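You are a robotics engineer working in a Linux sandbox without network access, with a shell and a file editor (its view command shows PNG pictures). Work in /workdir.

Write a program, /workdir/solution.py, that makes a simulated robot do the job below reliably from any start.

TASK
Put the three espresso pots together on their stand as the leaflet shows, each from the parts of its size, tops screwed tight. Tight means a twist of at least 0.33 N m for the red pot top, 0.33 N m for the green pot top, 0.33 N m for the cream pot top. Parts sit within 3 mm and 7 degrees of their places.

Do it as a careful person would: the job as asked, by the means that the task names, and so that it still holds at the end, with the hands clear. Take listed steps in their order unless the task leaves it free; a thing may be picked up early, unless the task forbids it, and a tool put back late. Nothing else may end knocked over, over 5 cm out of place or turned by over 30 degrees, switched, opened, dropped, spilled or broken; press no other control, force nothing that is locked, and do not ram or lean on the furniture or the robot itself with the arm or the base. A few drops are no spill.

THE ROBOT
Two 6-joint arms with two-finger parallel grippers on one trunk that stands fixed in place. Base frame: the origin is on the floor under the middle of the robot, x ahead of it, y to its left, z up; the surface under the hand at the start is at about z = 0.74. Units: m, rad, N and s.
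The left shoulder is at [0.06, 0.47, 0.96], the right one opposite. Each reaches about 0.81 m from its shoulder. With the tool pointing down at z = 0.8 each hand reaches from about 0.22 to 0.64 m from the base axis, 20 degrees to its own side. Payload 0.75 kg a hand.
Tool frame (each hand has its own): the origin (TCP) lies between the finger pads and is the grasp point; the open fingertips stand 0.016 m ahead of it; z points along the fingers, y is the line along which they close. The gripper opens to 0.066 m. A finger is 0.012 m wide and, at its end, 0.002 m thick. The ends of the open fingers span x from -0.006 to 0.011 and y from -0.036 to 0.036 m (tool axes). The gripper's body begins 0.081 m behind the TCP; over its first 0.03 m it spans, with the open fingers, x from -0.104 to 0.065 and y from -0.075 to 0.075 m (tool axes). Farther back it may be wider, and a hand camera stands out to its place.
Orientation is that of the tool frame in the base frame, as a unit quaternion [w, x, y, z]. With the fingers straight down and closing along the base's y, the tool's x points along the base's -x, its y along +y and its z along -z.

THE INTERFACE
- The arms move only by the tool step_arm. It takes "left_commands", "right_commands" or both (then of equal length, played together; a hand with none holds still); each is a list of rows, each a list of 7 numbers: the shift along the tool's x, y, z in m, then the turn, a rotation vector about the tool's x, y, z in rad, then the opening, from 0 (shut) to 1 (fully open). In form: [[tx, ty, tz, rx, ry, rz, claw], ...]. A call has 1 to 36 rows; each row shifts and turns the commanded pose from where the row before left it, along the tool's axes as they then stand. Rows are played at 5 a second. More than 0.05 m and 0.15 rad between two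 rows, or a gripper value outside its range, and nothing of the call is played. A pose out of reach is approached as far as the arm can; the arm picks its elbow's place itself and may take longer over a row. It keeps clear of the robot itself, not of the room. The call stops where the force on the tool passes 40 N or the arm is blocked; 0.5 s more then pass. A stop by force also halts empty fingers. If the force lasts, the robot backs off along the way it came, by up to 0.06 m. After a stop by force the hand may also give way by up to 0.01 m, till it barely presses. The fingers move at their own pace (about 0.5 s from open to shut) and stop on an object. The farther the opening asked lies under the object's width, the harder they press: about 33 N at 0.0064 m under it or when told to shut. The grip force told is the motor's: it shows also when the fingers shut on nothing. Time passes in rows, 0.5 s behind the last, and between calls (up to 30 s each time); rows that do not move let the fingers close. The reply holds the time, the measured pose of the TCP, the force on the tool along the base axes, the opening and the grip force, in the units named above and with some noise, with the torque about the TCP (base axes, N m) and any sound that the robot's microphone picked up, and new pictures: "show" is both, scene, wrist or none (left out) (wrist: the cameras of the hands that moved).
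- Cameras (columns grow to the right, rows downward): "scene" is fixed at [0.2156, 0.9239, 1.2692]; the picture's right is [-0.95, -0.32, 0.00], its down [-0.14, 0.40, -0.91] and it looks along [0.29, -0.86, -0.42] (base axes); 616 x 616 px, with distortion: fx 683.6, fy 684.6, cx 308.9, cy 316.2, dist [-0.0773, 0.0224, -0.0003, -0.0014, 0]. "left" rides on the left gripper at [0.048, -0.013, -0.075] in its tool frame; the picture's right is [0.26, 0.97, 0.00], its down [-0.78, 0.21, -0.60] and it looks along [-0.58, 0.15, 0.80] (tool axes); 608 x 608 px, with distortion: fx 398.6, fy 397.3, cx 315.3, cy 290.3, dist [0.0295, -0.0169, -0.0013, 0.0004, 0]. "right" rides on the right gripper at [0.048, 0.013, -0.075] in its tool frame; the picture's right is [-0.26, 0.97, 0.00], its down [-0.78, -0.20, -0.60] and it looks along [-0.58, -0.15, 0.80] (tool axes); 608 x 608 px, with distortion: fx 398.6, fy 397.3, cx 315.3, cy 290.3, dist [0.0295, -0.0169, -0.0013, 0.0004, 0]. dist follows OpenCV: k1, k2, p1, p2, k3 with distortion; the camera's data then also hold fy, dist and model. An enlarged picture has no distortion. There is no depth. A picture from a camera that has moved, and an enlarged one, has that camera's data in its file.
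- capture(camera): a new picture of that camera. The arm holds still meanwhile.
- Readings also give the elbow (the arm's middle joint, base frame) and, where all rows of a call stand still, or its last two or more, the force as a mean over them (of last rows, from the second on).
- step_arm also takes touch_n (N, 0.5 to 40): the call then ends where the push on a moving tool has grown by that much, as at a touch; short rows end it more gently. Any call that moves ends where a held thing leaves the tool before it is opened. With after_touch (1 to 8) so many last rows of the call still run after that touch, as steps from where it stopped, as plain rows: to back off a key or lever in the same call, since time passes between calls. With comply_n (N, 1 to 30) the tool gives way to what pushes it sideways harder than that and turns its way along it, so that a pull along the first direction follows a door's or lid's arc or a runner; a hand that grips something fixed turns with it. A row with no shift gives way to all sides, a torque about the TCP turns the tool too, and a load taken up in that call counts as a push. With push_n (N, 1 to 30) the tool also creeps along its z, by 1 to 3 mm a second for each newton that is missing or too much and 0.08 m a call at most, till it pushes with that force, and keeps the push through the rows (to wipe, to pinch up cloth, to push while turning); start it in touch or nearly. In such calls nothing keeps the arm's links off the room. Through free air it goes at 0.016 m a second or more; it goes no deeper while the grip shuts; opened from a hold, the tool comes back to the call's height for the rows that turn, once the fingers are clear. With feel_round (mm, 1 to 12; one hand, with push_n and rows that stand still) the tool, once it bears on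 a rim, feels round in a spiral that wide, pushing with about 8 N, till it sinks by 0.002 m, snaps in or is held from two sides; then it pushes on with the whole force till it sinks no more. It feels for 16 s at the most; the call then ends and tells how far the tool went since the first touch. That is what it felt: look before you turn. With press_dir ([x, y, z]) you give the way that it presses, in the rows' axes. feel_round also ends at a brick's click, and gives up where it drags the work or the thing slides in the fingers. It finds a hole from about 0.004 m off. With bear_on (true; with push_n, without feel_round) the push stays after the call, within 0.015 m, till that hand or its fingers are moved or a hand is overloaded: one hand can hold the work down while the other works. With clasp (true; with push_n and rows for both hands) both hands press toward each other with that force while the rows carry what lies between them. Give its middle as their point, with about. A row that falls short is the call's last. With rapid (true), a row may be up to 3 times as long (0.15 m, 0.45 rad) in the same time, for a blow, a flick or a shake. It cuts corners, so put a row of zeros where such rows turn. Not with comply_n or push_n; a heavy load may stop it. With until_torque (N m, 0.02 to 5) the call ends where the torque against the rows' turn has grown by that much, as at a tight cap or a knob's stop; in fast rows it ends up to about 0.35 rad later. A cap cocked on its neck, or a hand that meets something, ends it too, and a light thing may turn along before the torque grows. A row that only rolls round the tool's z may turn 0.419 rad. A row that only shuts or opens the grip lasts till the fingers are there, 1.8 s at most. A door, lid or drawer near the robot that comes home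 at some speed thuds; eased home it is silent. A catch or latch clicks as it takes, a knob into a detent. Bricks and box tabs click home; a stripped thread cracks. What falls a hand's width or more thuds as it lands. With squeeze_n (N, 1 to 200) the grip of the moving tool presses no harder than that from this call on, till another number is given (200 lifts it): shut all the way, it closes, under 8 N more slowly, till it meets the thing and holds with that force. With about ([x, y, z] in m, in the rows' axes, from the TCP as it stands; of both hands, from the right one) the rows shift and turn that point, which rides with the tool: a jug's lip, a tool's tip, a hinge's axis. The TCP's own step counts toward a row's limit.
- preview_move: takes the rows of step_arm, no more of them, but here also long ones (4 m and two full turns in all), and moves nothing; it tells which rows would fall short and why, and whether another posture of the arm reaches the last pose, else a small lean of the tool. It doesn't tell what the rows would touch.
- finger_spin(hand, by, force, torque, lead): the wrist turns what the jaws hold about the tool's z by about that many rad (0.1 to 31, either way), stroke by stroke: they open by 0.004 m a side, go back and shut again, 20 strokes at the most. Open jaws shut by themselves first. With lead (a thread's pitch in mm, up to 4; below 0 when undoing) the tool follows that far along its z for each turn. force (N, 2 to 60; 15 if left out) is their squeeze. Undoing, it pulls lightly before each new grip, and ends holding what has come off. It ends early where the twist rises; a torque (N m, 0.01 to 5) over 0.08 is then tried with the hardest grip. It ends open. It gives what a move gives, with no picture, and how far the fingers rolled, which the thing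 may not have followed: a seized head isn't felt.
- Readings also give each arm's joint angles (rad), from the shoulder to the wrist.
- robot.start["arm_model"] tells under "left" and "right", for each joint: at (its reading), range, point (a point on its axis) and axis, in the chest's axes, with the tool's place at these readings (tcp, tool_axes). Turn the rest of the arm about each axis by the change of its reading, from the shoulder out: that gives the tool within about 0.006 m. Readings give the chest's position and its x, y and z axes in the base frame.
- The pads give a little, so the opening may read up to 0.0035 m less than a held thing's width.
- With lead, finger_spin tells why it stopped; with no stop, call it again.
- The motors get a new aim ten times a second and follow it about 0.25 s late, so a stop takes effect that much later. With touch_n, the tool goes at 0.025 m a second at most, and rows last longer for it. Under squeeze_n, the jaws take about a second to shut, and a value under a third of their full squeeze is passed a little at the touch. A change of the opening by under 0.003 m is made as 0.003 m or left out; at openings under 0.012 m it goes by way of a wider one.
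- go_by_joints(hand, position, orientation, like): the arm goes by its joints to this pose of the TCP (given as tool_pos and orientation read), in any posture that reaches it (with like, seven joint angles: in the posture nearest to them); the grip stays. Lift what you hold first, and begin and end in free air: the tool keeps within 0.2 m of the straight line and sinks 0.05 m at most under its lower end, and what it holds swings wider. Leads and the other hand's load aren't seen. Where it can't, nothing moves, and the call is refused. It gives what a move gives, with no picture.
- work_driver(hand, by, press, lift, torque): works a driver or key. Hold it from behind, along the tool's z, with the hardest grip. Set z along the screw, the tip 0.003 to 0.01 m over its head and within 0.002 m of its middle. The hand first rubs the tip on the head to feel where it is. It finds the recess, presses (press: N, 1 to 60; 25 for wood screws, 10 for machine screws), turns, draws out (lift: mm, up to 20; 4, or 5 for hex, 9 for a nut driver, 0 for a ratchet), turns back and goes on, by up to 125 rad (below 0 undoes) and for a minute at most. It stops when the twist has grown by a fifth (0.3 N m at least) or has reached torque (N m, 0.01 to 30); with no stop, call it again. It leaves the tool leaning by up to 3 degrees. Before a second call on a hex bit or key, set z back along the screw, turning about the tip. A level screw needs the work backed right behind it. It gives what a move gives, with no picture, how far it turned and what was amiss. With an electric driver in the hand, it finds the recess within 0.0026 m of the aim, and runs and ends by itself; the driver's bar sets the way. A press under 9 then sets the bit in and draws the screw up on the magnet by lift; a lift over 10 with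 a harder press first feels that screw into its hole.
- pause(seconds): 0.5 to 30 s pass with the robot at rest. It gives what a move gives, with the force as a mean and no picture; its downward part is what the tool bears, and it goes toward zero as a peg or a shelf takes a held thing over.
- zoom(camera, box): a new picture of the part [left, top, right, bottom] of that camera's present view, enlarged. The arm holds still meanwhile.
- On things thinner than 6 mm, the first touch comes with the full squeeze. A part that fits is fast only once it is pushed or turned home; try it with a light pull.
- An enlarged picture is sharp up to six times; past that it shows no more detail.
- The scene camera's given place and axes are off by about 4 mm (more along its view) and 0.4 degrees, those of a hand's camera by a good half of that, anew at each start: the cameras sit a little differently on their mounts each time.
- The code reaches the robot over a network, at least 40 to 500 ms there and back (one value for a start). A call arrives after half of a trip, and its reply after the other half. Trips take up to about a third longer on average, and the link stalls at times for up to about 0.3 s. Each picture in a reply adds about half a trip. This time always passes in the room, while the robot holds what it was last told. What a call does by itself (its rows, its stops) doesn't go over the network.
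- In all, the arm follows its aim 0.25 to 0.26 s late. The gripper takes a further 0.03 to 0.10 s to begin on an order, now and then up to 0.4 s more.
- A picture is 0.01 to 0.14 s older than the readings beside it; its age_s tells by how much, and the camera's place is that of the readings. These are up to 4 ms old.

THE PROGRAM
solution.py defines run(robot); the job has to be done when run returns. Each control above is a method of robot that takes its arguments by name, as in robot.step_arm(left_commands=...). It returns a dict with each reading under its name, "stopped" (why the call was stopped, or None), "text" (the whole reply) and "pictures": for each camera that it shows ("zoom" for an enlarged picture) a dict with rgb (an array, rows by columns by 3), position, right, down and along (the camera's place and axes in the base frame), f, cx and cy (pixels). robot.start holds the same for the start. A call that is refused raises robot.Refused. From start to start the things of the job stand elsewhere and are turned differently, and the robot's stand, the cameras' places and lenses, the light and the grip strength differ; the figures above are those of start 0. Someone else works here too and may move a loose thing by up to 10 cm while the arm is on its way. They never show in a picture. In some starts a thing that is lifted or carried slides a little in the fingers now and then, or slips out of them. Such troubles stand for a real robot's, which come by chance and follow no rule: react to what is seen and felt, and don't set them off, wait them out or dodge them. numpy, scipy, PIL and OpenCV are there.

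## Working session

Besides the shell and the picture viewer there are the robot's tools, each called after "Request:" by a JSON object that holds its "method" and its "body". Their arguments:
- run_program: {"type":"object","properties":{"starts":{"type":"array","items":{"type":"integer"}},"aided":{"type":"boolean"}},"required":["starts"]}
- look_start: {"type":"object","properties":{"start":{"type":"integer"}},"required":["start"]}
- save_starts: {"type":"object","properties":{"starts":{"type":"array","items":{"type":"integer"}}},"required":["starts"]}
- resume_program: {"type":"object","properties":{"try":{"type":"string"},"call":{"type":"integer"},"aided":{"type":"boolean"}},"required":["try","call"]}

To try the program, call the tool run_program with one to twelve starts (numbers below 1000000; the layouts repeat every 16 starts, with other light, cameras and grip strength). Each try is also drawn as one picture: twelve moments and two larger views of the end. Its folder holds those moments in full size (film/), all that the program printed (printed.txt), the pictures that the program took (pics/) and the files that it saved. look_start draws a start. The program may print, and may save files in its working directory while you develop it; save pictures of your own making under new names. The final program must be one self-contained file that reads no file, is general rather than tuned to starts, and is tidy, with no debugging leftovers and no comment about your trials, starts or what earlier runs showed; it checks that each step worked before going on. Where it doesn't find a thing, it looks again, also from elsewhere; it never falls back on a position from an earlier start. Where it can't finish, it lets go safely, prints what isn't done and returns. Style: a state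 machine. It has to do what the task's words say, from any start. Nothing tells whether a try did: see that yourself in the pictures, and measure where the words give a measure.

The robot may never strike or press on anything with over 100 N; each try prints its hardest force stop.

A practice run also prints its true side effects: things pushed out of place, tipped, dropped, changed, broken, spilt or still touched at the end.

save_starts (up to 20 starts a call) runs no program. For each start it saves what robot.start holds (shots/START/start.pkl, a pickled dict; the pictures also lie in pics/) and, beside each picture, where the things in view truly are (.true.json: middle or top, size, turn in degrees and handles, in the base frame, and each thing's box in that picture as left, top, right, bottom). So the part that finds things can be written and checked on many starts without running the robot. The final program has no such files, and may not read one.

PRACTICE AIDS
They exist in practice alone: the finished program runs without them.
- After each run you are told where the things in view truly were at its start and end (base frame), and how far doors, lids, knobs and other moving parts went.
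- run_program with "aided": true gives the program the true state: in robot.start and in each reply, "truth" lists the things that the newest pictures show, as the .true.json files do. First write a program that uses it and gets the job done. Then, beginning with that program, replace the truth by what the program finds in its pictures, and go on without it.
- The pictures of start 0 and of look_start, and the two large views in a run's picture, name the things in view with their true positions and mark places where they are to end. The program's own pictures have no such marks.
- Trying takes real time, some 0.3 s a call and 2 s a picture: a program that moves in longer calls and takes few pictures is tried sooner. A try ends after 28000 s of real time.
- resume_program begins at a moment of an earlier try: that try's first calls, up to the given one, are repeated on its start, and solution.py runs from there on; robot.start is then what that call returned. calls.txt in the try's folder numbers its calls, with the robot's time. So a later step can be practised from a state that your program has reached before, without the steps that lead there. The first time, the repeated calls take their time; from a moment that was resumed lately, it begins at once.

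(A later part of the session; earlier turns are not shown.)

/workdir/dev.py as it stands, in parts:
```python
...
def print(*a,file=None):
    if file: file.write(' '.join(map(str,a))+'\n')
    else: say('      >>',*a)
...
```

```bash
cd /workdir; cat > sec.py <<'E'
"""sec.py RUN word... : sections of dev.txt for the parts named"""
import sys,re
run=sys.argv[1]; on=False
for l in open('runs/%s/dev.txt'%run):
    if '==' in l: on=any(w in l for w in sys.argv[2:])
    if on and not re.match(r'\d+   (take|carry|lower|verify|recover)$',l.strip('\n')) and '!!' not in l: print(l.rstrip()[:150].replace('      ','  '))
E
python3 sec.py 049_start70 "medium gasket" "large gasket"; echo; python3 sec.py 049_start72 "large gasket" "large disc"; echo; python3 sec.py 049_start76 "medium gasket" "medium disc" "medium top"
```

```text
338 == approach medium gasket right cost 3.25 final False pitch 0.00 at [462.8, -494.2, 754.1]
  examined 340 medium gasket n63 sup 0.68 [-0.8, 0.1, 0.6] tilt 0.4
  open 4.6 of 4.5
  held_fit 351 medium gasket n94 sup 0.81 [-0.8, -0.4, 0.8] tilt 0.3
  held_fit 353 medium gasket n94 sup 0.80 [-0.0, -0.0, -0.0] tilt 0.5
  settled 353 358 True [-0.4, 0.4, -2.9]
  sink 358 361 [1.0, 1.2, 0.8] q [ 0.89  0.79  1.39 -0.01  1.   -0.2 ]
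363 == approach medium gasket left cost 1.36 final True pitch 0.75 at [390.0, -100.0, 740.0]
  examined 366 medium gasket n120 sup 0.73 [1.8, 2.2, -0.2] tilt 0.4
  unsettled 368 373 [-0.7, 0.4, -1.1, -4.3, -1.0, 9.9]
  open 4.0 of 4.5
  held_fit 377 medium gasket n105 sup 0.37 [0.6, -0.4, 0.3] tilt 0.8
  seat_fit 378 medium basket n109 sup 0.84 [-0.5, -0.1, -0.5] tilt 0.0
  held_fit 380 medium gasket n105 sup 0.35 [0.2, -0.0, -0.0] tilt 0.3
  settled 380 383 True [-0.3, 0.1, -0.8]
  placed_fit 387 medium gasket n120 sup 0.50 [-4.6, 3.8, 2.2] tilt 7.6
  >> The medium gasket does not sit well.
  offset [-4.6, 3.8, 2.2] centre False True TRUE [-5.0, 5.0, 1.7] tilt 9 yaw 28.0 (0)
387   centre
  placed_fit 395 medium gasket n120 sup 0.34 [-2.4, 1.1, 1.1] tilt 5.4
  examined 395 medium gasket n120 sup 0.64 [-7.7, 2.2, 1.9] tilt 10.0
  >> The medium gasket does not sit well.
  offset [-7.7, 2.2, 1.9] choose False True TRUE [-6.0, 2.0, 1.7] tilt 10 yaw 26.0 (0)
395 == approach medium gasket left cost 1.44 final True pitch 0.80 at [600.5, 26.5, 812.7]
  examined 397 medium gasket n87 sup 0.63 [1.1, 0.8, 0.4] tilt 10.0
  unsettled 399 404 [-0.9, -0.5, -0.9, -15.2, -0.3, 1.3]
  >> In state take: the fingers did not close on the medium gasket as they should
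409 == approach large gasket right cost 0.29 final True pitch 0.40 at [461.9, -318.4, 753.6]
  examined 412 large gasket n91 sup 0.71 [-1.1, 0.5, 0.7] tilt 0.2
  >> In state take: the fingers did not close on the large gasket as they should
423 == approach large gasket right cost 0.33 final True pitch 0.40 at [460.7, -317.9, 754.3]
  examined 425 large gasket n102 sup 0.82 [-2.8, 2.8, 0.1] tilt 0.8
425   align
  flat_fit 427 large gasket n120 sup 0.82 [0.4, -0.4, 0.1] tilt 0.1
  open 3.8 of 4.5
  held_fit 435 large gasket n113 sup 0.71 [0.5, 0.3, 0.8] tilt 1.2
  seat_fit 436 large basket n120 sup 0.67 [-0.3, -0.1, -0.9] tilt 0.0
  held_fit 438 large gasket n114 sup 0.76 [0.0, 0.1, -0.1] tilt 0.3
  settled 438 443 True [0.5, -0.2, -3.4]
  placed_fit 447 large gasket n120 sup 0.77 [-2.0, 1.7, 1.6] tilt 2.3
  offset [-2.0, 1.6, -0.0] choose True True TRUE [0.0, 0.0, 1.7] tilt 3 yaw -44.0 (0)
447 == approach medium gasket left cost 1.39 final True pitch 0.80 at [601.6, 27.3, 813.1]
  examined 450 medium gasket n112 sup 0.29 [-2.4, 4.4, 4.9] tilt 13.6
  >> The medium gasket is not where it was.
450   locate
  cpu 9 s
457 == approach medium gasket left cost 1.34 final True pitch 0.80 at [595.8, 29.5, 820.2]
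  examined 460 medium gasket n120 sup 0.25 [1.5, 7.0, 0.3] tilt 11.2
  >> The medium gasket is not where it was.
460   locate
467 == approach medium gasket right cost 3.89 final True pitch 0.80 at [673.1, -164.0, 748.0]
  examined 469 medium gasket n120 sup 0.12 [16.6, 6.6, 9.5] tilt 13.6
  >> The medium gasket is not where it was.
469   locate
475   survey
  cpu 25 s
  missing ['medium gasket'] bare 85

336 == approach large gasket right cost 0.27 final True pitch 0.35 at [402.8, -271.3, 753.7]
  examined 338 large gasket n120 sup 0.76 [2.3, 4.0, 1.4] tilt 0.2
  open 4.1 of 4.5
  held_fit 345 large gasket n117 sup 0.77 [-2.7, -1.9, 0.3] tilt 0.9
  seat_fit 346 large basket n113 sup 0.72 [-0.5, -0.0, 0.4] tilt 0.0
  held_fit 348 large gasket n116 sup 0.73 [-0.1, -0.1, 0.1] tilt 0.2
  settled 348 352 True [0.3, 0.3, -2.6]
  placed_fit 356 large gasket n120 sup 0.76 [0.1, -0.3, 0.2] tilt 0.0
  offset [0.1, -0.3, -0.0] choose True True TRUE [1.0, 0.0, 0.7] tilt 0 yaw -32.0 (0)
415 == approach large disc right cost 0.31 final True pitch 0.40 at [325.5, -358.8, 755.6]
  examined 417 large disc n60 sup 0.82 [-0.3, 3.0, -1.4] tilt 0.4
  open 59.2 of 61.0
  held_fit 424 large disc n49 sup 0.68 [-0.2, -0.4, 0.2] tilt 0.4
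  seat_fit 425 large basket n51 sup 0.71 [0.0, 0.3, -0.5] tilt 0.0
  held_fit 427 large disc n50 sup 0.77 [0.0, 0.0, -0.1] tilt 0.2
  settled 427 429 True [0.1, 0.4, 1.3]
  placed_fit 433 large disc n60 sup 0.81 [3.8, -0.4, 3.9] tilt 1.6
  >> The large disc does not sit well.
  offset [3.8, -0.4, 3.9] choose False True TRUE [4.0, -1.0, 4.0] tilt 2 yaw 16.0 (0)
433 == approach large disc left cost 0.26 final True pitch 0.45 at [440.4, -2.4, 823.5]
  examined 436 large disc n60 sup 0.85 [-0.3, -0.9, -1.9] tilt 1.5
436   align
  flat_fit 438 large disc n60 sup 0.82 [-0.5, 0.4, 1.6] tilt 1.4
  open 60.4 of 61.0
  >> In state carry: the left arm was stopped: stopped in row 5 (left hand): the held thing left the tool; the commanded pose is now the measured 
454   locate
461 == approach large disc right cost 0.41 final True pitch 0.40 at [360.4, -44.2, 749.1]
  examined 463 large disc n58 sup 0.84 [-0.1, 0.9, 1.6] tilt 0.3
  unsettled 464 469 [0.7, 0.3, 2.8, 3.1, -5.7, 3.5]
  unsettled 470 475 [-0.1, -2.0, -4.1, -8.1, 6.8, 0.2]
  open 58.8 of 61.0
  held_fit 479 large disc n54 sup 0.81 [2.3, 0.5, -0.5] tilt 1.2
  seat_fit 480 large basket n52 sup 0.78 [-0.0, -1.1, -0.1] tilt 0.0
  held_fit 482 large disc n54 sup 0.83 [0.1, 0.0, -0.1] tilt 0.6
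  settled 482 488 True [0.4, 0.2, -2.3]
  placed_fit 492 large disc n60 sup 0.82 [0.5, -0.1, 1.0] tilt 0.0
  offset [0.5, -0.1, -0.0] choose True True TRUE [1.0, -2.0, 3.0] tilt 180 yaw -108.0 (0)

329 == approach medium gasket right cost 0.02 final True pitch 0.05 at [396.8, -431.0, 753.7]
  examined 331 medium gasket n111 sup 0.80 [-0.5, -1.2, 0.7] tilt 0.4
  open 4.4 of 4.5
  held_fit 339 medium gasket n100 sup 0.70 [-0.5, -0.8, 2.8] tilt 3.3
  seat_fit 340 medium basket n109 sup 0.73 [-0.1, -0.4, -1.0] tilt 0.0
  held_fit 342 medium gasket n100 sup 0.71 [0.0, 0.1, -0.1] tilt 0.1
  settled 342 348 True [0.2, -0.0, -0.4]
  placed_fit 352 medium gasket n102 sup 0.70 [-0.1, 0.4, 0.7] tilt 0.0
  offset [-0.1, 0.4, -0.0] choose True True TRUE [1.0, 0.0, 0.7] tilt 0 yaw -51.0 (0)
399 == approach medium disc right cost 0.02 final True pitch 0.10 at [311.8, -258.0, 755.6]
  examined 401 medium disc n60 sup 0.81 [-1.3, -1.6, -1.8] tilt 0.3
  open 51.2 of 53.0
  held_fit 412 medium disc n50 sup 0.73 [-0.8, -0.4, 1.0] tilt 1.1
  seat_fit 413 medium basket n46 sup 0.73 [0.2, -0.5, -0.3] tilt 0.0
  held_fit 415 medium disc n50 sup 0.75 [-0.2, -0.0, 0.3] tilt 0.3
  settled 415 419 True [0.2, 0.2, 1.2]
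  placed_fit 423 medium disc n52 sup 0.68 [-1.3, -0.4, -0.9] tilt 1.8
  offset [-1.4, -0.5, -0.0] choose True True TRUE [-5.0, -43.0, -37.0] tilt 68 yaw 0.0 (0)
632 == approach medium top left cost 1.70 final True pitch 0.81 at [419.7, 346.7, 747.5]
632   sight
  seat_fit 634 medium boiler n57 sup 0.37 [1.1, 0.4, 0.0] tilt 0.1
634 == approach medium top left cost 1.70 final True pitch 0.81 at [419.7, 346.7, 747.5]
  examined 636 medium top n159 sup 0.79 [-0.4, -1.2, 0.3] tilt 0.4
  open 5.4 of 2.6
  held_fit 644 medium top n94 sup 0.35 [2.6, -0.3, 0.2] tilt 2.9
  held_fit 646 medium top n82 sup 0.63 [0.9, 2.1, 2.0] tilt 1.7
  settled 646 656 True [0.5, 0.4, -1.9]
  sink 656 662 [0.0, -0.3, 5.8] q [-0.95  0.87  0.98 -0.42  0.56  0.7 ]
  held_fit 664 medium top n84 sup 0.65 [0.3, -0.2, 0.1] tilt 0.5
  settled 664 665 True [-0.2, -0.2, 0.4]
  sink 665 673 [0.7, 0.8, 3.4] q [-0.93  0.92  0.89 -0.46  0.68  0.77]
  placed_fit 677 medium top n159 sup 0.77 [1.7, 0.7, 2.2] tilt 0.6
  >> The medium top does not sit well.
  offset [1.7, 0.7, 2.2] choose False False
677 == approach medium top right cost 0.04 final True pitch 0.16 at [454.4, -110.7, 807.5]
677   sight
  seat_fit 680 medium boiler n81 sup 0.28 [0.6, 1.8, 0.0] tilt 0.1
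  seat_fit 680 medium boiler n85 sup 0.28 [-0.3, 0.7, -0.0] tilt 0.1
  >> In state sight: the place of the medium top is not seen
684 == approach medium top right cost 0.07 final True pitch 0.16 at [454.4, -110.7, 807.5]
684   sight
  seat_fit 686 medium boiler n80 sup 0.25 [1.7, -0.2, 0.1] tilt 0.1
  seat_fit 686 medium boiler n83 sup 0.26 [0.9, 1.2, -0.0] tilt 0.1
  >> In state sight: the place of the medium top is not seen
850 == approach medium top right cost 0.12 final True pitch 0.12 at [454.4, -110.7, 807.5]
850   sight
  seat_fit 852 medium boiler n79 sup 0.28 [0.0, -0.5, 0.0] tilt 0.1
  seat_fit 852 medium boiler n80 sup 0.30 [-0.5, 0.9, 0.0] tilt 0.1
  >> In state sight: the place of the medium top is not seen
856 == approach medium top right cost 0.14 final True pitch 0.12 at [454.4, -110.7, 807.5]
856   sight
  seat_fit 858 medium boiler n75 sup 0.40 [0.3, 1.1, -0.0] tilt 0.1
858 == approach medium top right cost 0.14 final True pitch 0.12 at [454.4, -110.7, 807.5]
  examined 860 medium top n102 sup 0.72 [-1.9, 0.1, -0.8] tilt 0.3
  open 3.2 of 2.6
  held_fit 872 medium top n102 sup 0.71 [-0.1, -0.4, -0.3] tilt 1.3
  held_fit 874 medium top n101 sup 0.69 [-0.1, 0.0, -0.1] tilt 0.0
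  settled 874 886 False [-0.7, -0.4, -7.2]
  sink 886 891 [0.1, -0.0, 3.4] q [0.72 0.52 1.43 0.02 1.07 1.33]
  placed_fit 895 medium top n183 sup 0.73 [-0.7, -0.2, 1.4] tilt 0.1
  offset [-0.9, -0.2, -0.0] choose True False
895 == enter medium top
  examined 897 medium top n165 sup 0.76 [-0.5, 0.2, 1.4] tilt 0.4
  way right [0.11 0.15 0.9 ] span 39.3 of 44.1 q [ 0.7   0.65  1.22  0.14  1.18 -1.04]
  fz 14/11/13:1:32,0 14/9/13:2:33,0 14/10/17:3:31,0 14/10/13:3:31,0 14/13/13:4:30,0 17/12/19:4:28,0 20/15/20:5:27,0 23/19/27:5:-65,0 26/22/26:5:-1
  twists [0.1, 0.11, 0.11, 0.12, 0.07, 0.09, 0.47, 0.66, 0.73] turned 16.2
965   leave
  examined 969 medium top n146 sup 0.75 [-1.9, -0.1, 0.3] tilt 0.3
  offset [-3.7, -0.5, -3.3] choose True True
```

```bash
cd /workdir; python3 sec.py 049_start77 "small gasket"; echo; python3 sec.py 049_start79 "large gasket" | head -40; cat th.py
```

```text
249 == approach small gasket right cost 0.69 final True pitch 0.70 at [409.4, -309.5, 753.9]
  examined 251 small gasket n120 sup 0.73 [-0.7, -0.3, 0.7] tilt 0.1
  open 3.8 of 4.5
  held_fit 259 small gasket n108 sup 0.31 [0.3, -0.0, -0.2] tilt 1.7
  seat_fit 260 small basket n110 sup 0.79 [0.1, -0.7, -0.4] tilt 0.0
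  held_fit 262 small gasket n114 sup 0.37 [0.9, 1.6, -1.3] tilt 1.5
  settled 262 267 True [0.1, -0.1, -2.2]
  placed_fit 271 small gasket n120 sup 0.37 [-0.2, -3.8, 0.1] tilt 5.5
  examined 271 small gasket n108 sup 0.76 [-4.9, -7.6, 1.2] tilt 14.2
  >> The small gasket does not sit well.
  offset [-4.9, -7.6, 1.2] choose False True TRUE [-4.0, -7.0, 1.8] tilt 14 yaw 4.0 (0)
271 == approach small gasket left cost 0.03 final True pitch 0.10 at [411.6, 86.1, 804.6]
  examined 274 small gasket n119 sup 0.69 [0.7, 0.6, -1.0] tilt 13.9
274   align
  flat_fit 276 small gasket n120 sup 0.72 [-0.0, 0.1, 0.4] tilt 14.1
  unsettled 278 283 [-0.0, 1.4, -2.5, 1.9, 10.6, 9.6]
  >> In state take: the fingers did not close on the small gasket as they should
288 == approach small gasket left cost 0.07 final True pitch 0.05 at [412.3, 86.7, 804.0]
  examined 290 small gasket n120 sup 0.27 [-4.6, 3.7, 2.5] tilt 13.0
  >> The small gasket is not where it was.
290   locate
  cpu 10 s
  placed_fit 298 small gasket n120 sup 0.45 [-2.3, -1.1, 1.9] tilt 3.2
  >> The small gasket does not sit well.
  offset [-2.3, -1.1, 1.9] centre False True TRUE [12.0, -13.0, -6.2] tilt 56 yaw 67.0 (0)
298   centre
  unsettled 303 308 [-2.5, 1.3, -5.6, 15.2, -9.1, -0.8]
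  placed_fit 313 small gasket n120 sup 0.43 [-3.4, 0.4, 0.3] tilt 0.0
  >> The small gasket does not sit well.
  offset [-3.4, 0.4, 0.3] centre False True TRUE [5.0, -11.0, -0.3] tilt 29 yaw 60.0 (0)
313   centre
  unsettled 317 322 [-1.1, 0.8, -4.9, 7.5, -3.3, 1.0]
  placed_fit 327 small gasket n95 sup 0.50 [-4.4, -0.6, -2.3] tilt 1.0
  >> The small gasket does not sit well.
  offset [-4.4, -0.6, -2.3] choose False True TRUE [1.0, -12.0, -0.3] tilt 30 yaw 54.0 (0)
376 == approach small gasket left cost 0.11 final True pitch 0.00 at [412.2, 93.1, 801.1]
  examined 379 small gasket n60 sup 0.46 [-5.2, -2.1, 1.4] tilt 9.9
  unsettled 384 389 [-1.6, 0.8, -3.1, 0.7, 17.9, -5.5]
  open 5.3 of 4.5
  held_fit 393 small gasket n140 sup 0.17 [-5.1, -0.0, -3.5] tilt 14.5
  >> In state carry: the small gasket is not seen in the fingers
  held_fit 398 small gasket n137 sup 0.20 [-5.1, -0.3, -2.9] tilt 11.6
  >> In state carry: the small gasket is not seen in the fingers
  held_fit 403 small gasket n113 sup 0.11 [0.1, -0.1, -0.8] tilt 1.3
  >> In state carry: the small gasket is not seen in the fingers
  held_fit 408 small gasket n127 sup 0.35 [-2.4, -0.2, -7.7] tilt 19.5
  held_fit 410 small gasket n116 sup 0.46 [10.4, 0.1, -4.6] tilt 33.6
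  settled 410 422 False [-0.8, 0.1, -16.5]
  sink 422 422 [-0.8, 0.1, -10.5] q [-0.82  0.71  1.3   0.01  1.19 -1.01]

300 == approach large gasket right cost 0.83 final True pitch 0.75 at [394.9, -156.7, 753.5]
  examined 302 large gasket n120 sup 0.67 [-0.0, -0.3, 1.1] tilt 0.2
  unsettled 304 309 [-0.5, 0.5, -1.2, 8.7, 6.6, -7.9]
  open 3.6 of 4.5
  held_fit 313 large gasket n64 sup 0.28 [-0.9, -3.4, -3.8] tilt 24.4
  seat_fit 314 large basket n109 sup 0.73 [-0.1, 0.3, 0.1] tilt 0.0
  held_fit 316 large gasket n125 sup 0.29 [-0.1, -0.1, -7.0] tilt 24.1
  >> In state lower: the right arm was stopped: stopped in row 1 (right hand): the force on the tool passed its limit at 46 N (the readings are fr
  held_fit 327 large gasket n121 sup 0.14 [-0.1, -0.2, 1.2] tilt 4.9
  >> In state carry: the large gasket is not seen in the fingers
  held_fit 332 large gasket n141 sup 0.20 [2.0, 6.9, 8.1] tilt 23.1
  >> In state carry: the large gasket is not seen in the fingers
  held_fit 337 large gasket n143 sup 0.23 [2.0, 6.6, 8.1] tilt 22.8
  >> In state carry: the large gasket is not seen in the fingers
  held_fit 342 large gasket n80 sup 0.20 [2.0, 6.7, 8.4] tilt 22.8
  >> In state carry: the large gasket is not seen in the fingers
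  held_fit 347 large gasket n143 sup 0.22 [2.1, 6.9, 8.0] tilt 22.9
  >> In state carry: the large gasket is not seen in the fingers
  held_fit 352 large gasket n142 sup 0.21 [2.0, 6.7, 8.3] tilt 23.0
  >> In state carry: the large gasket is not seen in the fingers
  held_fit 357 large gasket n142 sup 0.23 [2.0, 6.8, 8.1] tilt 22.9
  >> In state carry: the large gasket is not seen in the fingers
  held_fit 362 large gasket n143 sup 0.24 [2.0, 6.8, 7.9] tilt 22.6
  >> In state carry: the large gasket is not seen in the fingers
  held_fit 367 large gasket n123 sup 0.22 [-0.2, -0.0, 1.2] tilt 3.2
  >> In state carry: the large gasket is not seen in the fingers
  >> In state carry: the right arm was stopped: stopped in row 4 (right hand): the force on the tool passed its limit at 40 N (the readings are fr
"""th.py RUN name-part... : history of true poses (only changes)"""
import sys,json,glob,numpy as np
run=glob.glob('runs/%s'%sys.argv[1])[0]; last={}
lo=int(sys.argv[2]); hi=int(sys.argv[3])
for l in open(run+'/log.jsonl'):
    d=json.loads(l)
    for t in d.get('truth') or []:
        nm=t['name']
        if not any(a in nm for a in sys.argv[4:]): continue
        if 'centre' not in t: continue
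        c=np.array(t['centre']); k=np.r_[c*1e3,t.get('tilt',0) or 0]
        if nm not in last or np.abs(k-last[nm][0]).max()>1.6:
            if lo<=d['n']<=hi: print(d['n'],nm,np.round(c*1e3).astype(int).tolist(),'tilt',t.get('tilt'),'yaw',t.get('yaw'),'(last seen %s)'%(last[nm][1] if nm in last else '-'))
            last[nm]=[k,d['n']]
        last[nm][1]=d['n']
```

```bash
cd /workdir; python3 fo.py 049_start79 302 313 316 327 049_start77 251 259 262 271 049_start70 366 377 380 387; python3 th.py 049_start79 290 380 "large gasket"; python3 th.py 049_start77 240 300 "small gasket"
```

```text
310 large gasket [391, -166, 764] tilt 23 yaw -103.0 (last seen 309)
311 large gasket [388, -169, 779] tilt 26 yaw -101.0 (last seen 310)
312 large gasket [415, 83, 884] tilt 27 yaw -135.0 (last seen 311)
315 large gasket [415, 107, 840] tilt 30 yaw -139.0 (last seen 314)
317 large gasket [416, 104, 841] tilt 25 yaw -149.0 (last seen 316)
318 large gasket [418, 96, 852] tilt 35 yaw -149.0 (last seen 317)
319 large gasket [413, 98, 864] tilt 44 yaw -154.0 (last seen 318)
320 large gasket [412, 106, 865] tilt 45 yaw -154.0 (last seen 319)
321 large gasket [413, 105, 863] tilt 45 yaw -154.0 (last seen 320)
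322 large gasket [412, 103, 853] tilt 45 yaw -154.0 (last seen 321)
325 large gasket [414, 104, 880] tilt 45 yaw -154.0 (last seen 324)
326 large gasket [412, 100, 867] tilt 45 yaw -152.0 (last seen 325)
330 large gasket [411, 100, 888] tilt 46 yaw -152.0 (last seen 329)
331 large gasket [410, 100, 867] tilt 46 yaw -152.0 (last seen 330)
335 large gasket [412, 101, 889] tilt 46 yaw -152.0 (last seen 334)
336 large gasket [412, 99, 867] tilt 45 yaw -152.0 (last seen 335)
340 large gasket [411, 101, 887] tilt 45 yaw -152.0 (last seen 339)
341 large gasket [410, 100, 867] tilt 45 yaw -152.0 (last seen 340)
345 large gasket [411, 102, 886] tilt 46 yaw -152.0 (last seen 344)
346 large gasket [411, 101, 865] tilt 45 yaw -152.0 (last seen 345)
350 large gasket [414, 101, 884] tilt 45 yaw -152.0 (last seen 349)
351 large gasket [413, 100, 866] tilt 45 yaw -152.0 (last seen 350)
355 large gasket [413, 100, 886] tilt 45 yaw -152.0 (last seen 354)
356 large gasket [412, 99, 867] tilt 45 yaw -153.0 (last seen 355)
360 large gasket [412, 100, 886] tilt 45 yaw -153.0 (last seen 359)
361 large gasket [411, 101, 865] tilt 45 yaw -153.0 (last seen 360)
365 large gasket [411, 101, 885] tilt 45 yaw -152.0 (last seen 364)
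366 large gasket [401, -167, 804] tilt 41 yaw -114.0 (last seen 365)
370 large gasket [398, -167, 812] tilt 40 yaw -114.0 (last seen 369)
371 large gasket [396, -168, 802] tilt 40 yaw -115.0 (last seen 370)
374 large gasket [396, -168, 820] tilt 40 yaw -115.0 (last seen 373)
375 large gasket [397, -168, 756] tilt 11 yaw -111.0 (last seen 374)
256 small gasket [404, -306, 758] tilt 3 yaw -108.0 (last seen 255)
257 small gasket [404, -305, 776] tilt 3 yaw -108.0 (last seen 256)
258 small gasket [414, 88, 836] tilt 3 yaw 4.0 (last seen 257)
261 small gasket [413, 89, 816] tilt 1 yaw 4.0 (last seen 260)
263 small gasket [413, 87, 812] tilt 2 yaw 4.0 (last seen 262)
264 small gasket [413, 85, 810] tilt 2 yaw 4.0 (last seen 263)
268 small gasket [412, 85, 806] tilt 14 yaw 4.0 (last seen 267)
284 small gasket [401, 70, 799] tilt 35 yaw -7.0 (last seen 283)
286 small gasket [401, 70, 798] tilt 38 yaw -8.0 (last seen 285)
287 small gasket [402, 70, 803] tilt 26 yaw -11.0 (last seen 286)
288 small gasket [400, 74, 815] tilt 41 yaw -9.0 (last seen 287)
289 small gasket [431, 83, 835] tilt 47 yaw 49.0 (last seen 288)
291 small gasket [434, 118, 955] tilt 48 yaw 61.0 (last seen 290)
293 small gasket [349, 50, 949] tilt 48 yaw 59.0 (last seen 292)
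295 small gasket [357, 169, 955] tilt 56 yaw 73.0 (last seen 294)
297 small gasket [412, 125, 973] tilt 56 yaw 67.0 (last seen 296)
299 small gasket [454, 77, 829] tilt 45 yaw 18.0 (last seen 298)
300 small gasket [451, 76, 813] tilt 44 yaw 17.0 (last seen 299)
```

View /workdir/v/a.png

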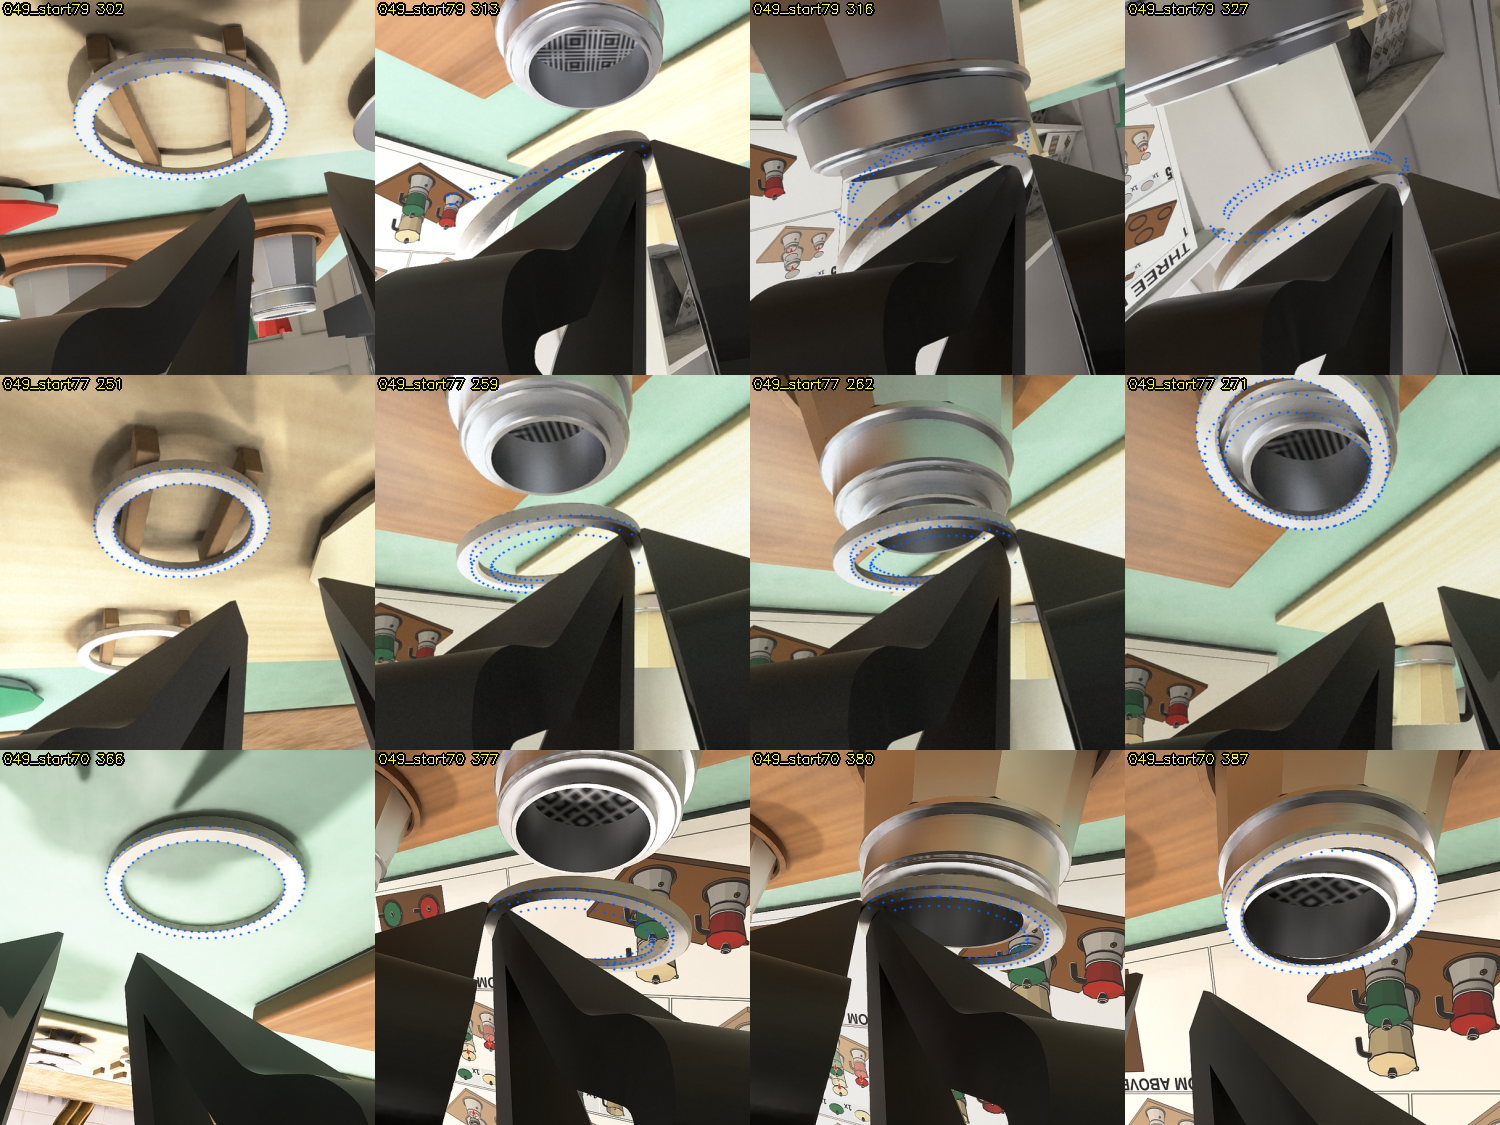

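```bash
cd /workdir; python3 fo.py 049_start76 412 415 423 634 049_start72 433 436 438 492 049_start69 436 450 453 476; python3 th.py 049_start76 400 660 "medium gasket" "medium filter"; python3 th.py 049_start72 425 500 "large gasket" "large filter"
```

```text
410 medium filter disc [312, -261, 777] tilt 0 yaw -88.0 (last seen 409)
411 medium filter disc [427, -64, 842] tilt 0 yaw -91.0 (last seen 410)
414 medium filter disc [453, -111, 820] tilt 1 yaw -92.0 (last seen 413)
416 medium gasket [453, -114, 815] tilt 4 yaw -51.0 (last seen 415)
416 medium filter disc [453, -112, 818] tilt 1 yaw -91.0 (last seen 415)
417 medium filter disc [454, -114, 818] tilt 1 yaw -91.0 (last seen 416)
420 medium gasket [434, -126, 801] tilt 65 yaw -39.0 (last seen 419)
420 medium filter disc [459, -143, 815] tilt 80 yaw -104.0 (last seen 419)
421 medium gasket [426, -130, 784] tilt 81 yaw -51.0 (last seen 420)
421 medium filter disc [449, -156, 776] tilt 68 yaw 0.0 (last seen 420)
522 medium filter disc [449, -156, 776] tilt 66 yaw 0.0 (last seen 521)
567 medium filter disc [449, -156, 775] tilt 64 yaw -2.0 (last seen 566)
611 medium filter disc [449, -155, 775] tilt 62 yaw -6.0 (last seen 610)
618 medium gasket [424, -128, 784] tilt 82 yaw -48.0 (last seen 617)
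426 large filter disc [440, -5, 827] tilt 0 yaw 15.0 (last seen 425)
428 large gasket [442, -6, 823] tilt 5 yaw -32.0 (last seen 427)
429 large filter disc [442, -5, 827] tilt 0 yaw 15.0 (last seen 428)
430 large gasket [445, -6, 824] tilt 2 yaw -29.0 (last seen 429)
430 large filter disc [445, -6, 825] tilt 2 yaw 16.0 (last seen 429)
450 large gasket [444, -6, 843] tilt 2 yaw -29.0 (last seen 449)
450 large filter disc [444, -6, 845] tilt 2 yaw 16.0 (last seen 449)
451 large gasket [403, -18, 788] tilt 76 yaw -50.0 (last seen 450)
451 large filter disc [365, -47, 754] tilt 180 yaw -139.0 (last seen 450)
476 large filter disc [368, -46, 754] tilt 179 yaw -142.0 (last seen 475)
477 large filter disc [369, -54, 761] tilt 179 yaw -144.0 (last seen 476)
478 large filter disc [418, 43, 872] tilt 179 yaw -109.0 (last seen 477)
481 large filter disc [441, -6, 829] tilt 179 yaw -108.0 (last seen 480)
483 large filter disc [441, -7, 827] tilt 179 yaw -108.0 (last seen 482)
487 large filter disc [443, -6, 826] tilt 179 yaw -108.0 (last seen 486)
489 large filter disc [442, -7, 824] tilt 180 yaw -108.0 (last seen 488)
```

View /workdir/v/a.png

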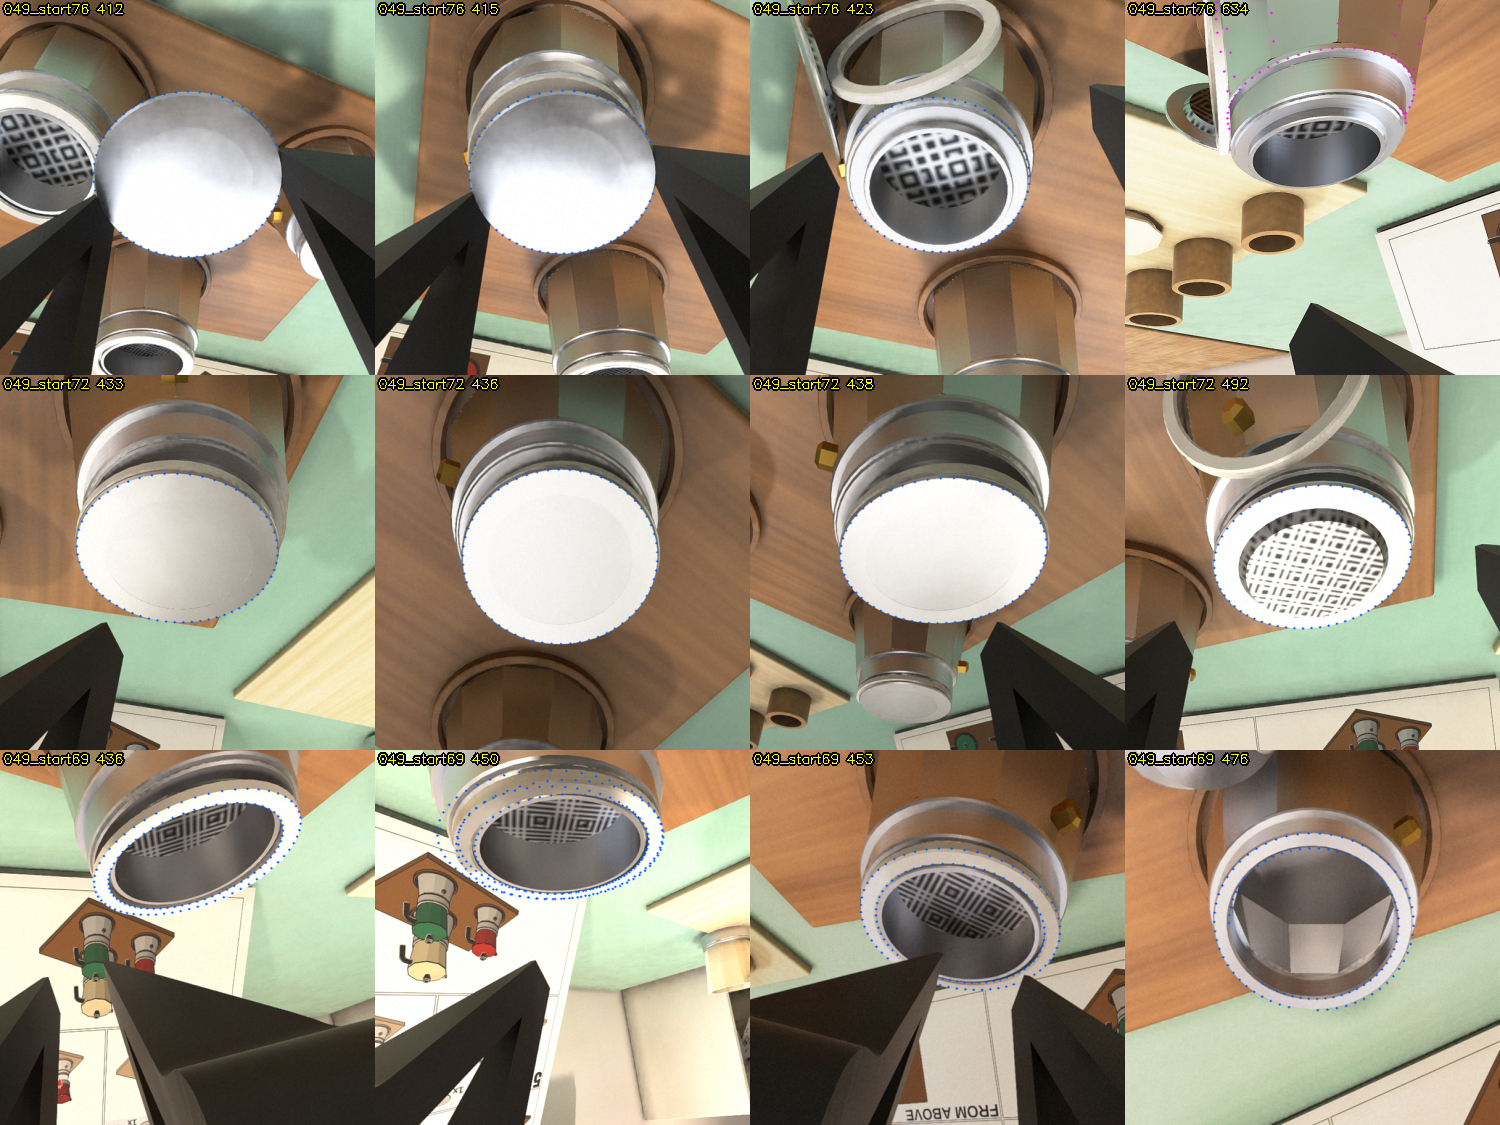

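```bash
cd /workdir; grep -E "^(41[5-9]|42[0]) " runs/049_start76/inch.txt; grep -E "^(42[7-9]|430) " runs/049_start72/inch.txt; python3 sec.py 049_start75 "basket" "top" | cut -c1-130 | awk '!/place of the/ || !s[$0]++' | head -120
```

```text
416 want [-0.0, -2.4, -3.6] got [-0.4, -1.6, -2.4] dq [0.0, 9.8, 0.0, -11.2, 0.0, 0.0] [-10.5, -8.0, 5.3]
417 want [0.4, -0.9, -1.2] got [1.4, -1.3, 0.1] dq [0.0, 2.2, 0.0, -5.0, 0.0, 12.9] [-1.5, 0.7, 8.1]
418 want [-1.0, 0.4, -1.3] got [-0.3, 0.3, -0.1] dq [0.0, 2.9, 0.0, 7.2, 0.0, 0.0] [-5.4, -2.1, 8.2]
419 want [-0.7, 0.1, -1.2] got [-0.5, 0.3, -0.0] dq [0.0, 2.7, 0.0, 2.9, 0.0, 0.0] [-10.0, -8.4, 7.6]
428 want [1.8, -0.2, -1.5] got [1.2, -0.5, -0.2] dq [0.0, 3.5, 0.0, -13.6, -6.8, 22.4] [-8.3, -10.0, 3.3]
429 want [0.6, 0.3, -1.2] got [0.7, 0.6, 0.1] dq [0.0, 2.7, 0.0, -2.5, -4.7, 0.0] [-12.0, -13.8, 5.0]
184 == approach small basket right cost 0.28 final True pitch 0.30 at [521.7, -436.4, 746.1]
  examined 187 small basket n116 sup 0.79 [0.5, 0.3, 0.5] tilt 0.2
  open 41.2 of 43.8
  held_fit 196 small basket n126 sup 0.29 [-0.5, -0.2, 0.5] tilt 0.4
  seat_fit 197 small boiler n220 sup 0.46 [0.0, -0.8, -0.1] tilt 0.0
  held_fit 199 small basket n127 sup 0.29 [-0.0, 0.2, 0.2] tilt 0.2
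  settled 199 202 True [-0.2, 0.2, -4.2]
  placed_fit 206 small basket n121 sup 0.74 [-10.4, 3.2, 11.7] tilt 20.8
  >> The small basket does not sit well.
  offset [-10.4, 3.2, 11.7] choose False True TRUE [-3.0, 1.0, 10.5] tilt 21 yaw -131.0 (0)
206 == approach small basket right cost 0.33 final True pitch 0.50 at [468.9, -77.7, 772.1]
  examined 208 small basket n124 sup 0.75 [1.0, -0.5, -1.1] tilt 20.6
208   align
  flat_fit 210 small basket n111 sup 0.77 [-0.3, 1.3, 0.6] tilt 20.7
  open 40.3 of 43.8
  held_fit 222 small basket n163 sup 0.27 [-2.3, -7.9, 1.4] tilt 11.5
  seat_fit 223 small boiler n183 sup 0.42 [-1.8, 1.2, 0.2] tilt 0.0
  held_fit 225 small basket n162 sup 0.27 [0.2, 0.5, 0.0] tilt 0.8
  settled 225 227 True [-0.0, -0.3, -1.7]
  placed_fit 231 small basket n120 sup 0.35 [-10.0, 4.0, 12.6] tilt 18.3
  examined 231 small basket n113 sup 0.33 [-2.1, 12.4, 4.1] tilt 14.3
  >> The small basket is not seen in its place.
  offset [0.0, 0.0, 0.0] verify False True TRUE [-3.0, 0.0, 10.5] tilt 22 yaw -85.0 (0)
  placed_fit 233 small basket n137 sup 0.37 [-9.6, 5.7, 13.7] tilt 19.8
  >> The small basket does not sit well.
  offset [-9.6, 5.7, 13.7] choose False True TRUE [-3.0, 0.0, 10.5] tilt 22 yaw -85.0 (0)
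233 == approach medium basket right cost 1.12 final True pitch 0.80 at [435.0, -492.1, 737.4]
  examined 235 medium basket n191 sup 0.72 [0.0, 1.6, 2.0] tilt 0.0
  open 51.1 of 51.8
  held_fit 247 medium basket n164 sup 0.71 [-0.7, -1.0, 0.2] tilt 0.5
  seat_fit 248 medium boiler n124 sup 0.45 [1.5, -0.7, -0.2] tilt 0.0
  held_fit 250 medium basket n165 sup 0.58 [0.1, -0.2, -0.0] tilt 0.3
  settled 250 254 True [0.4, 0.2, -2.0]
  placed_fit 258 medium basket n106 sup 0.82 [0.7, 1.2, -0.2] tilt 0.0
  offset [0.7, 1.2, -0.0] choose True True TRUE [0.0, 0.0, -0.5] tilt 0 yaw 3.0 (0)
258 == approach large basket right cost 4.73 final True pitch 1.60 at [663.5, -380.2, 741.7]
  examined 260 large basket n141 sup 0.68 [-2.5, 1.0, 3.8] tilt 65.7
  open 58.9 of 59.8
  held_fit 272 large basket n97 sup 0.58 [2.4, 0.8, -1.5] tilt 2.4
  seat_fit 273 large boiler n0 sup 0.00 [0.0, 0.0, 0.0] tilt 0.0
  seat_fit 273 large boiler n0 sup 0.00 [0.0, 0.0, 0.0] tilt 0.0
  >> In state carry: the place of the large basket is not seen
  held_fit 278 large basket n95 sup 0.65 [1.6, 0.4, 0.9] tilt 1.5
  seat_fit 279 large boiler n0 sup 0.00 [0.0, 0.0, 0.0] tilt 0.0
  seat_fit 279 large boiler n0 sup 0.00 [0.0, 0.0, 0.0] tilt 0.0
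  held_fit 284 large basket n95 sup 0.63 [0.1, -0.1, 0.0] tilt 0.7
  seat_fit 285 large boiler n0 sup 0.00 [0.0, 0.0, 0.0] tilt 0.0
  seat_fit 285 large boiler n0 sup 0.00 [0.0, 0.0, 0.0] tilt 0.0
  held_fit 290 large basket n95 sup 0.63 [0.0, -0.0, 0.0] tilt 0.3
  seat_fit 291 large boiler n0 sup 0.00 [0.0, 0.0, 0.0] tilt 0.0
  seat_fit 291 large boiler n0 sup 0.00 [0.0, 0.0, 0.0] tilt 0.0
  held_fit 296 large basket n95 sup 0.65 [-0.0, 0.0, -0.0] tilt 0.3
  seat_fit 297 large boiler n0 sup 0.00 [0.0, 0.0, 0.0] tilt 0.0
  seat_fit 297 large boiler n0 sup 0.00 [0.0, 0.0, 0.0] tilt 0.0
  held_fit 302 large basket n95 sup 0.64 [-0.0, -0.1, -0.0] tilt 0.2
  seat_fit 303 large boiler n0 sup 0.00 [0.0, 0.0, 0.0] tilt 0.0
  seat_fit 303 large boiler n0 sup 0.00 [0.0, 0.0, 0.0] tilt 0.0
  held_fit 308 large basket n95 sup 0.64 [-0.2, -0.1, -0.1] tilt 0.5
  seat_fit 309 large boiler n0 sup 0.00 [0.0, 0.0, 0.0] tilt 0.0
  seat_fit 309 large boiler n0 sup 0.00 [0.0, 0.0, 0.0] tilt 0.0
  held_fit 314 large basket n95 sup 0.66 [0.2, 0.0, 0.1] tilt 0.2
  seat_fit 315 large boiler n0 sup 0.00 [0.0, 0.0, 0.0] tilt 0.0
  seat_fit 315 large boiler n0 sup 0.00 [0.0, 0.0, 0.0] tilt 0.0
  held_fit 320 large basket n95 sup 0.63 [-0.0, -0.0, -0.0] tilt 0.2
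  seat_fit 321 large boiler n0 sup 0.00 [0.0, 0.0, 0.0] tilt 0.0
  seat_fit 321 large boiler n0 sup 0.00 [0.0, 0.0, 0.0] tilt 0.0
  held_fit 326 large basket n95 sup 0.68 [-0.1, 0.0, 0.0] tilt 65.5
  held_fit 328 large basket n95 sup 0.69 [0.1, -0.0, -0.1] tilt 66.0
  settled 328 329 True [0.4, -0.1, -3.5]
  sink 329 329 [0.4, -0.1, 0.5] q [ 0.07  1.16  0.62  0.3   1.01 -0.1 ]
331 == approach small basket right cost 0.25 final True pitch 0.40 at [467.9, -74.0, 774.3]
  examined 333 small basket n131 sup 0.68 [-1.0, -2.6, -2.5] tilt 22.6
333   align
  flat_fit 335 small basket n116 sup 0.76 [0.1, -0.2, 0.1] tilt 22.1
  open 42.5 of 43.8
  held_fit 344 small basket n133 sup 0.49 [2.2, 0.9, -0.4] tilt 3.4
  seat_fit 345 small boiler n196 sup 0.26 [4.0, -1.7, -0.1] tilt 0.0
  seat_fit 345 small boiler n199 sup 0.22 [3.2, -2.4, -0.1] tilt 0.1
  >> In state carry: the place of the small basket is not seen
  held_fit 350 small basket n137 sup 0.70 [0.1, 1.0, -0.0] tilt 1.1
  seat_fit 351 small boiler n175 sup 0.25 [1.4, -0.6, 0.0] tilt 0.0
  seat_fit 351 small boiler n179 sup 0.24 [0.8, -0.4, 0.1] tilt 0.0
  held_fit 356 small basket n138 sup 0.74 [0.0, 0.2, 0.0] tilt 0.4
  seat_fit 357 small boiler n206 sup 0.26 [4.2, -1.7, 0.2] tilt 0.1
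  seat_fit 357 small boiler n208 sup 0.20 [3.5, -2.1, 0.2] tilt 0.1
  held_fit 362 small basket n139 sup 0.66 [-1.2, 0.0, 0.5] tilt 1.0
  seat_fit 363 small boiler n171 sup 0.25 [1.0, -0.4, 0.2] tilt 0.0
  seat_fit 363 small boiler n171 sup 0.25 [1.0, -0.4, 0.2] tilt 0.0
  held_fit 368 small basket n136 sup 0.71 [1.1, 0.0, -0.4] tilt 0.3
  seat_fit 369 small boiler n132 sup 0.32 [3.2, -0.5, 0.1] tilt 0.0
  seat_fit 369 small boiler n132 sup 0.32 [3.2, -0.5, 0.0] tilt 0.0
  held_fit 374 small basket n139 sup 0.67 [-1.0, 0.0, 0.4] tilt 0.4
  seat_fit 375 small boiler n194 sup 0.26 [1.7, -0.6, 0.1] tilt 0.0
  seat_fit 375 small boiler n194 sup 0.24 [2.6, 0.0, -0.0] tilt 0.0
  held_fit 380 small basket n137 sup 0.74 [0.7, 0.3, -0.7] tilt 21.8
  held_fit 382 small basket n135 sup 0.64 [-0.2, -0.0, 0.1] tilt 22.0
  settled 382 388 True [-0.4, -0.1, -2.4]
  sink 388 390 [0.1, -0.1, 1.8] q [0.69 0.83 1.07 0.2  1.07 0.31]
465 == approach medium top left cost 3.52 final True pitch 0.81 at [515.4, 482.3, 742.6]
465   sight
  seat_fit 468 medium boiler n111 sup 0.35 [-2.1, 1.1, 0.1] tilt 0.0
  seat_fit 468 medium boiler n111 sup 0.34 [-2.1, 1.1, 0.1] tilt 0.0
  >> In state sight: the place of the medium top is not seen
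472 == approach medium top left cost 3.62 final False pitch 0.12 at [515.4, 482.3, 742.6]
  examined 474 medium top n148 sup 0.70 [-1.9, 0.7, 2.5] tilt 10.0
474   align
  flat_fit 476 medium top n157 sup 0.72 [-0.5, -0.2, 0.2] tilt 10.1
  open 3.4 of 2.6
  held_fit 483 medium top n118 sup 0.78 [0.1, 0.8, 0.1] tilt 0.3
  held_fit 485 medium top n118 sup 0.76 [0.0, 0.0, -0.0] tilt 0.1
  settled 485 492 True [0.5, -0.1, -1.7]
  sink 492 495 [0.1, -0.3, 1.6] q [-1.02  0.6   1.54  0.15  1.03 -0.04]
497 == approach medium top right cost 1.73 final True pitch 0.81 at [350.0, 100.0, 740.0]
497   sight
  seat_fit 500 medium boiler n41 sup 0.34 [-0.5, 0.7, 0.0] tilt 0.0
  seat_fit 500 medium boiler n36 sup 0.51 [-3.1, 0.4, 0.1] tilt 0.0
500 == approach medium top right cost 1.73 final True pitch 0.81 at [350.0, 100.0, 740.0]
  examined 502 medium top n148 sup 0.77 [1.6, 0.4, 1.2] tilt 0.3
502   align
  flat_fit 504 medium top n191 sup 0.74 [0.6, 0.1, 0.5] tilt 0.3
```

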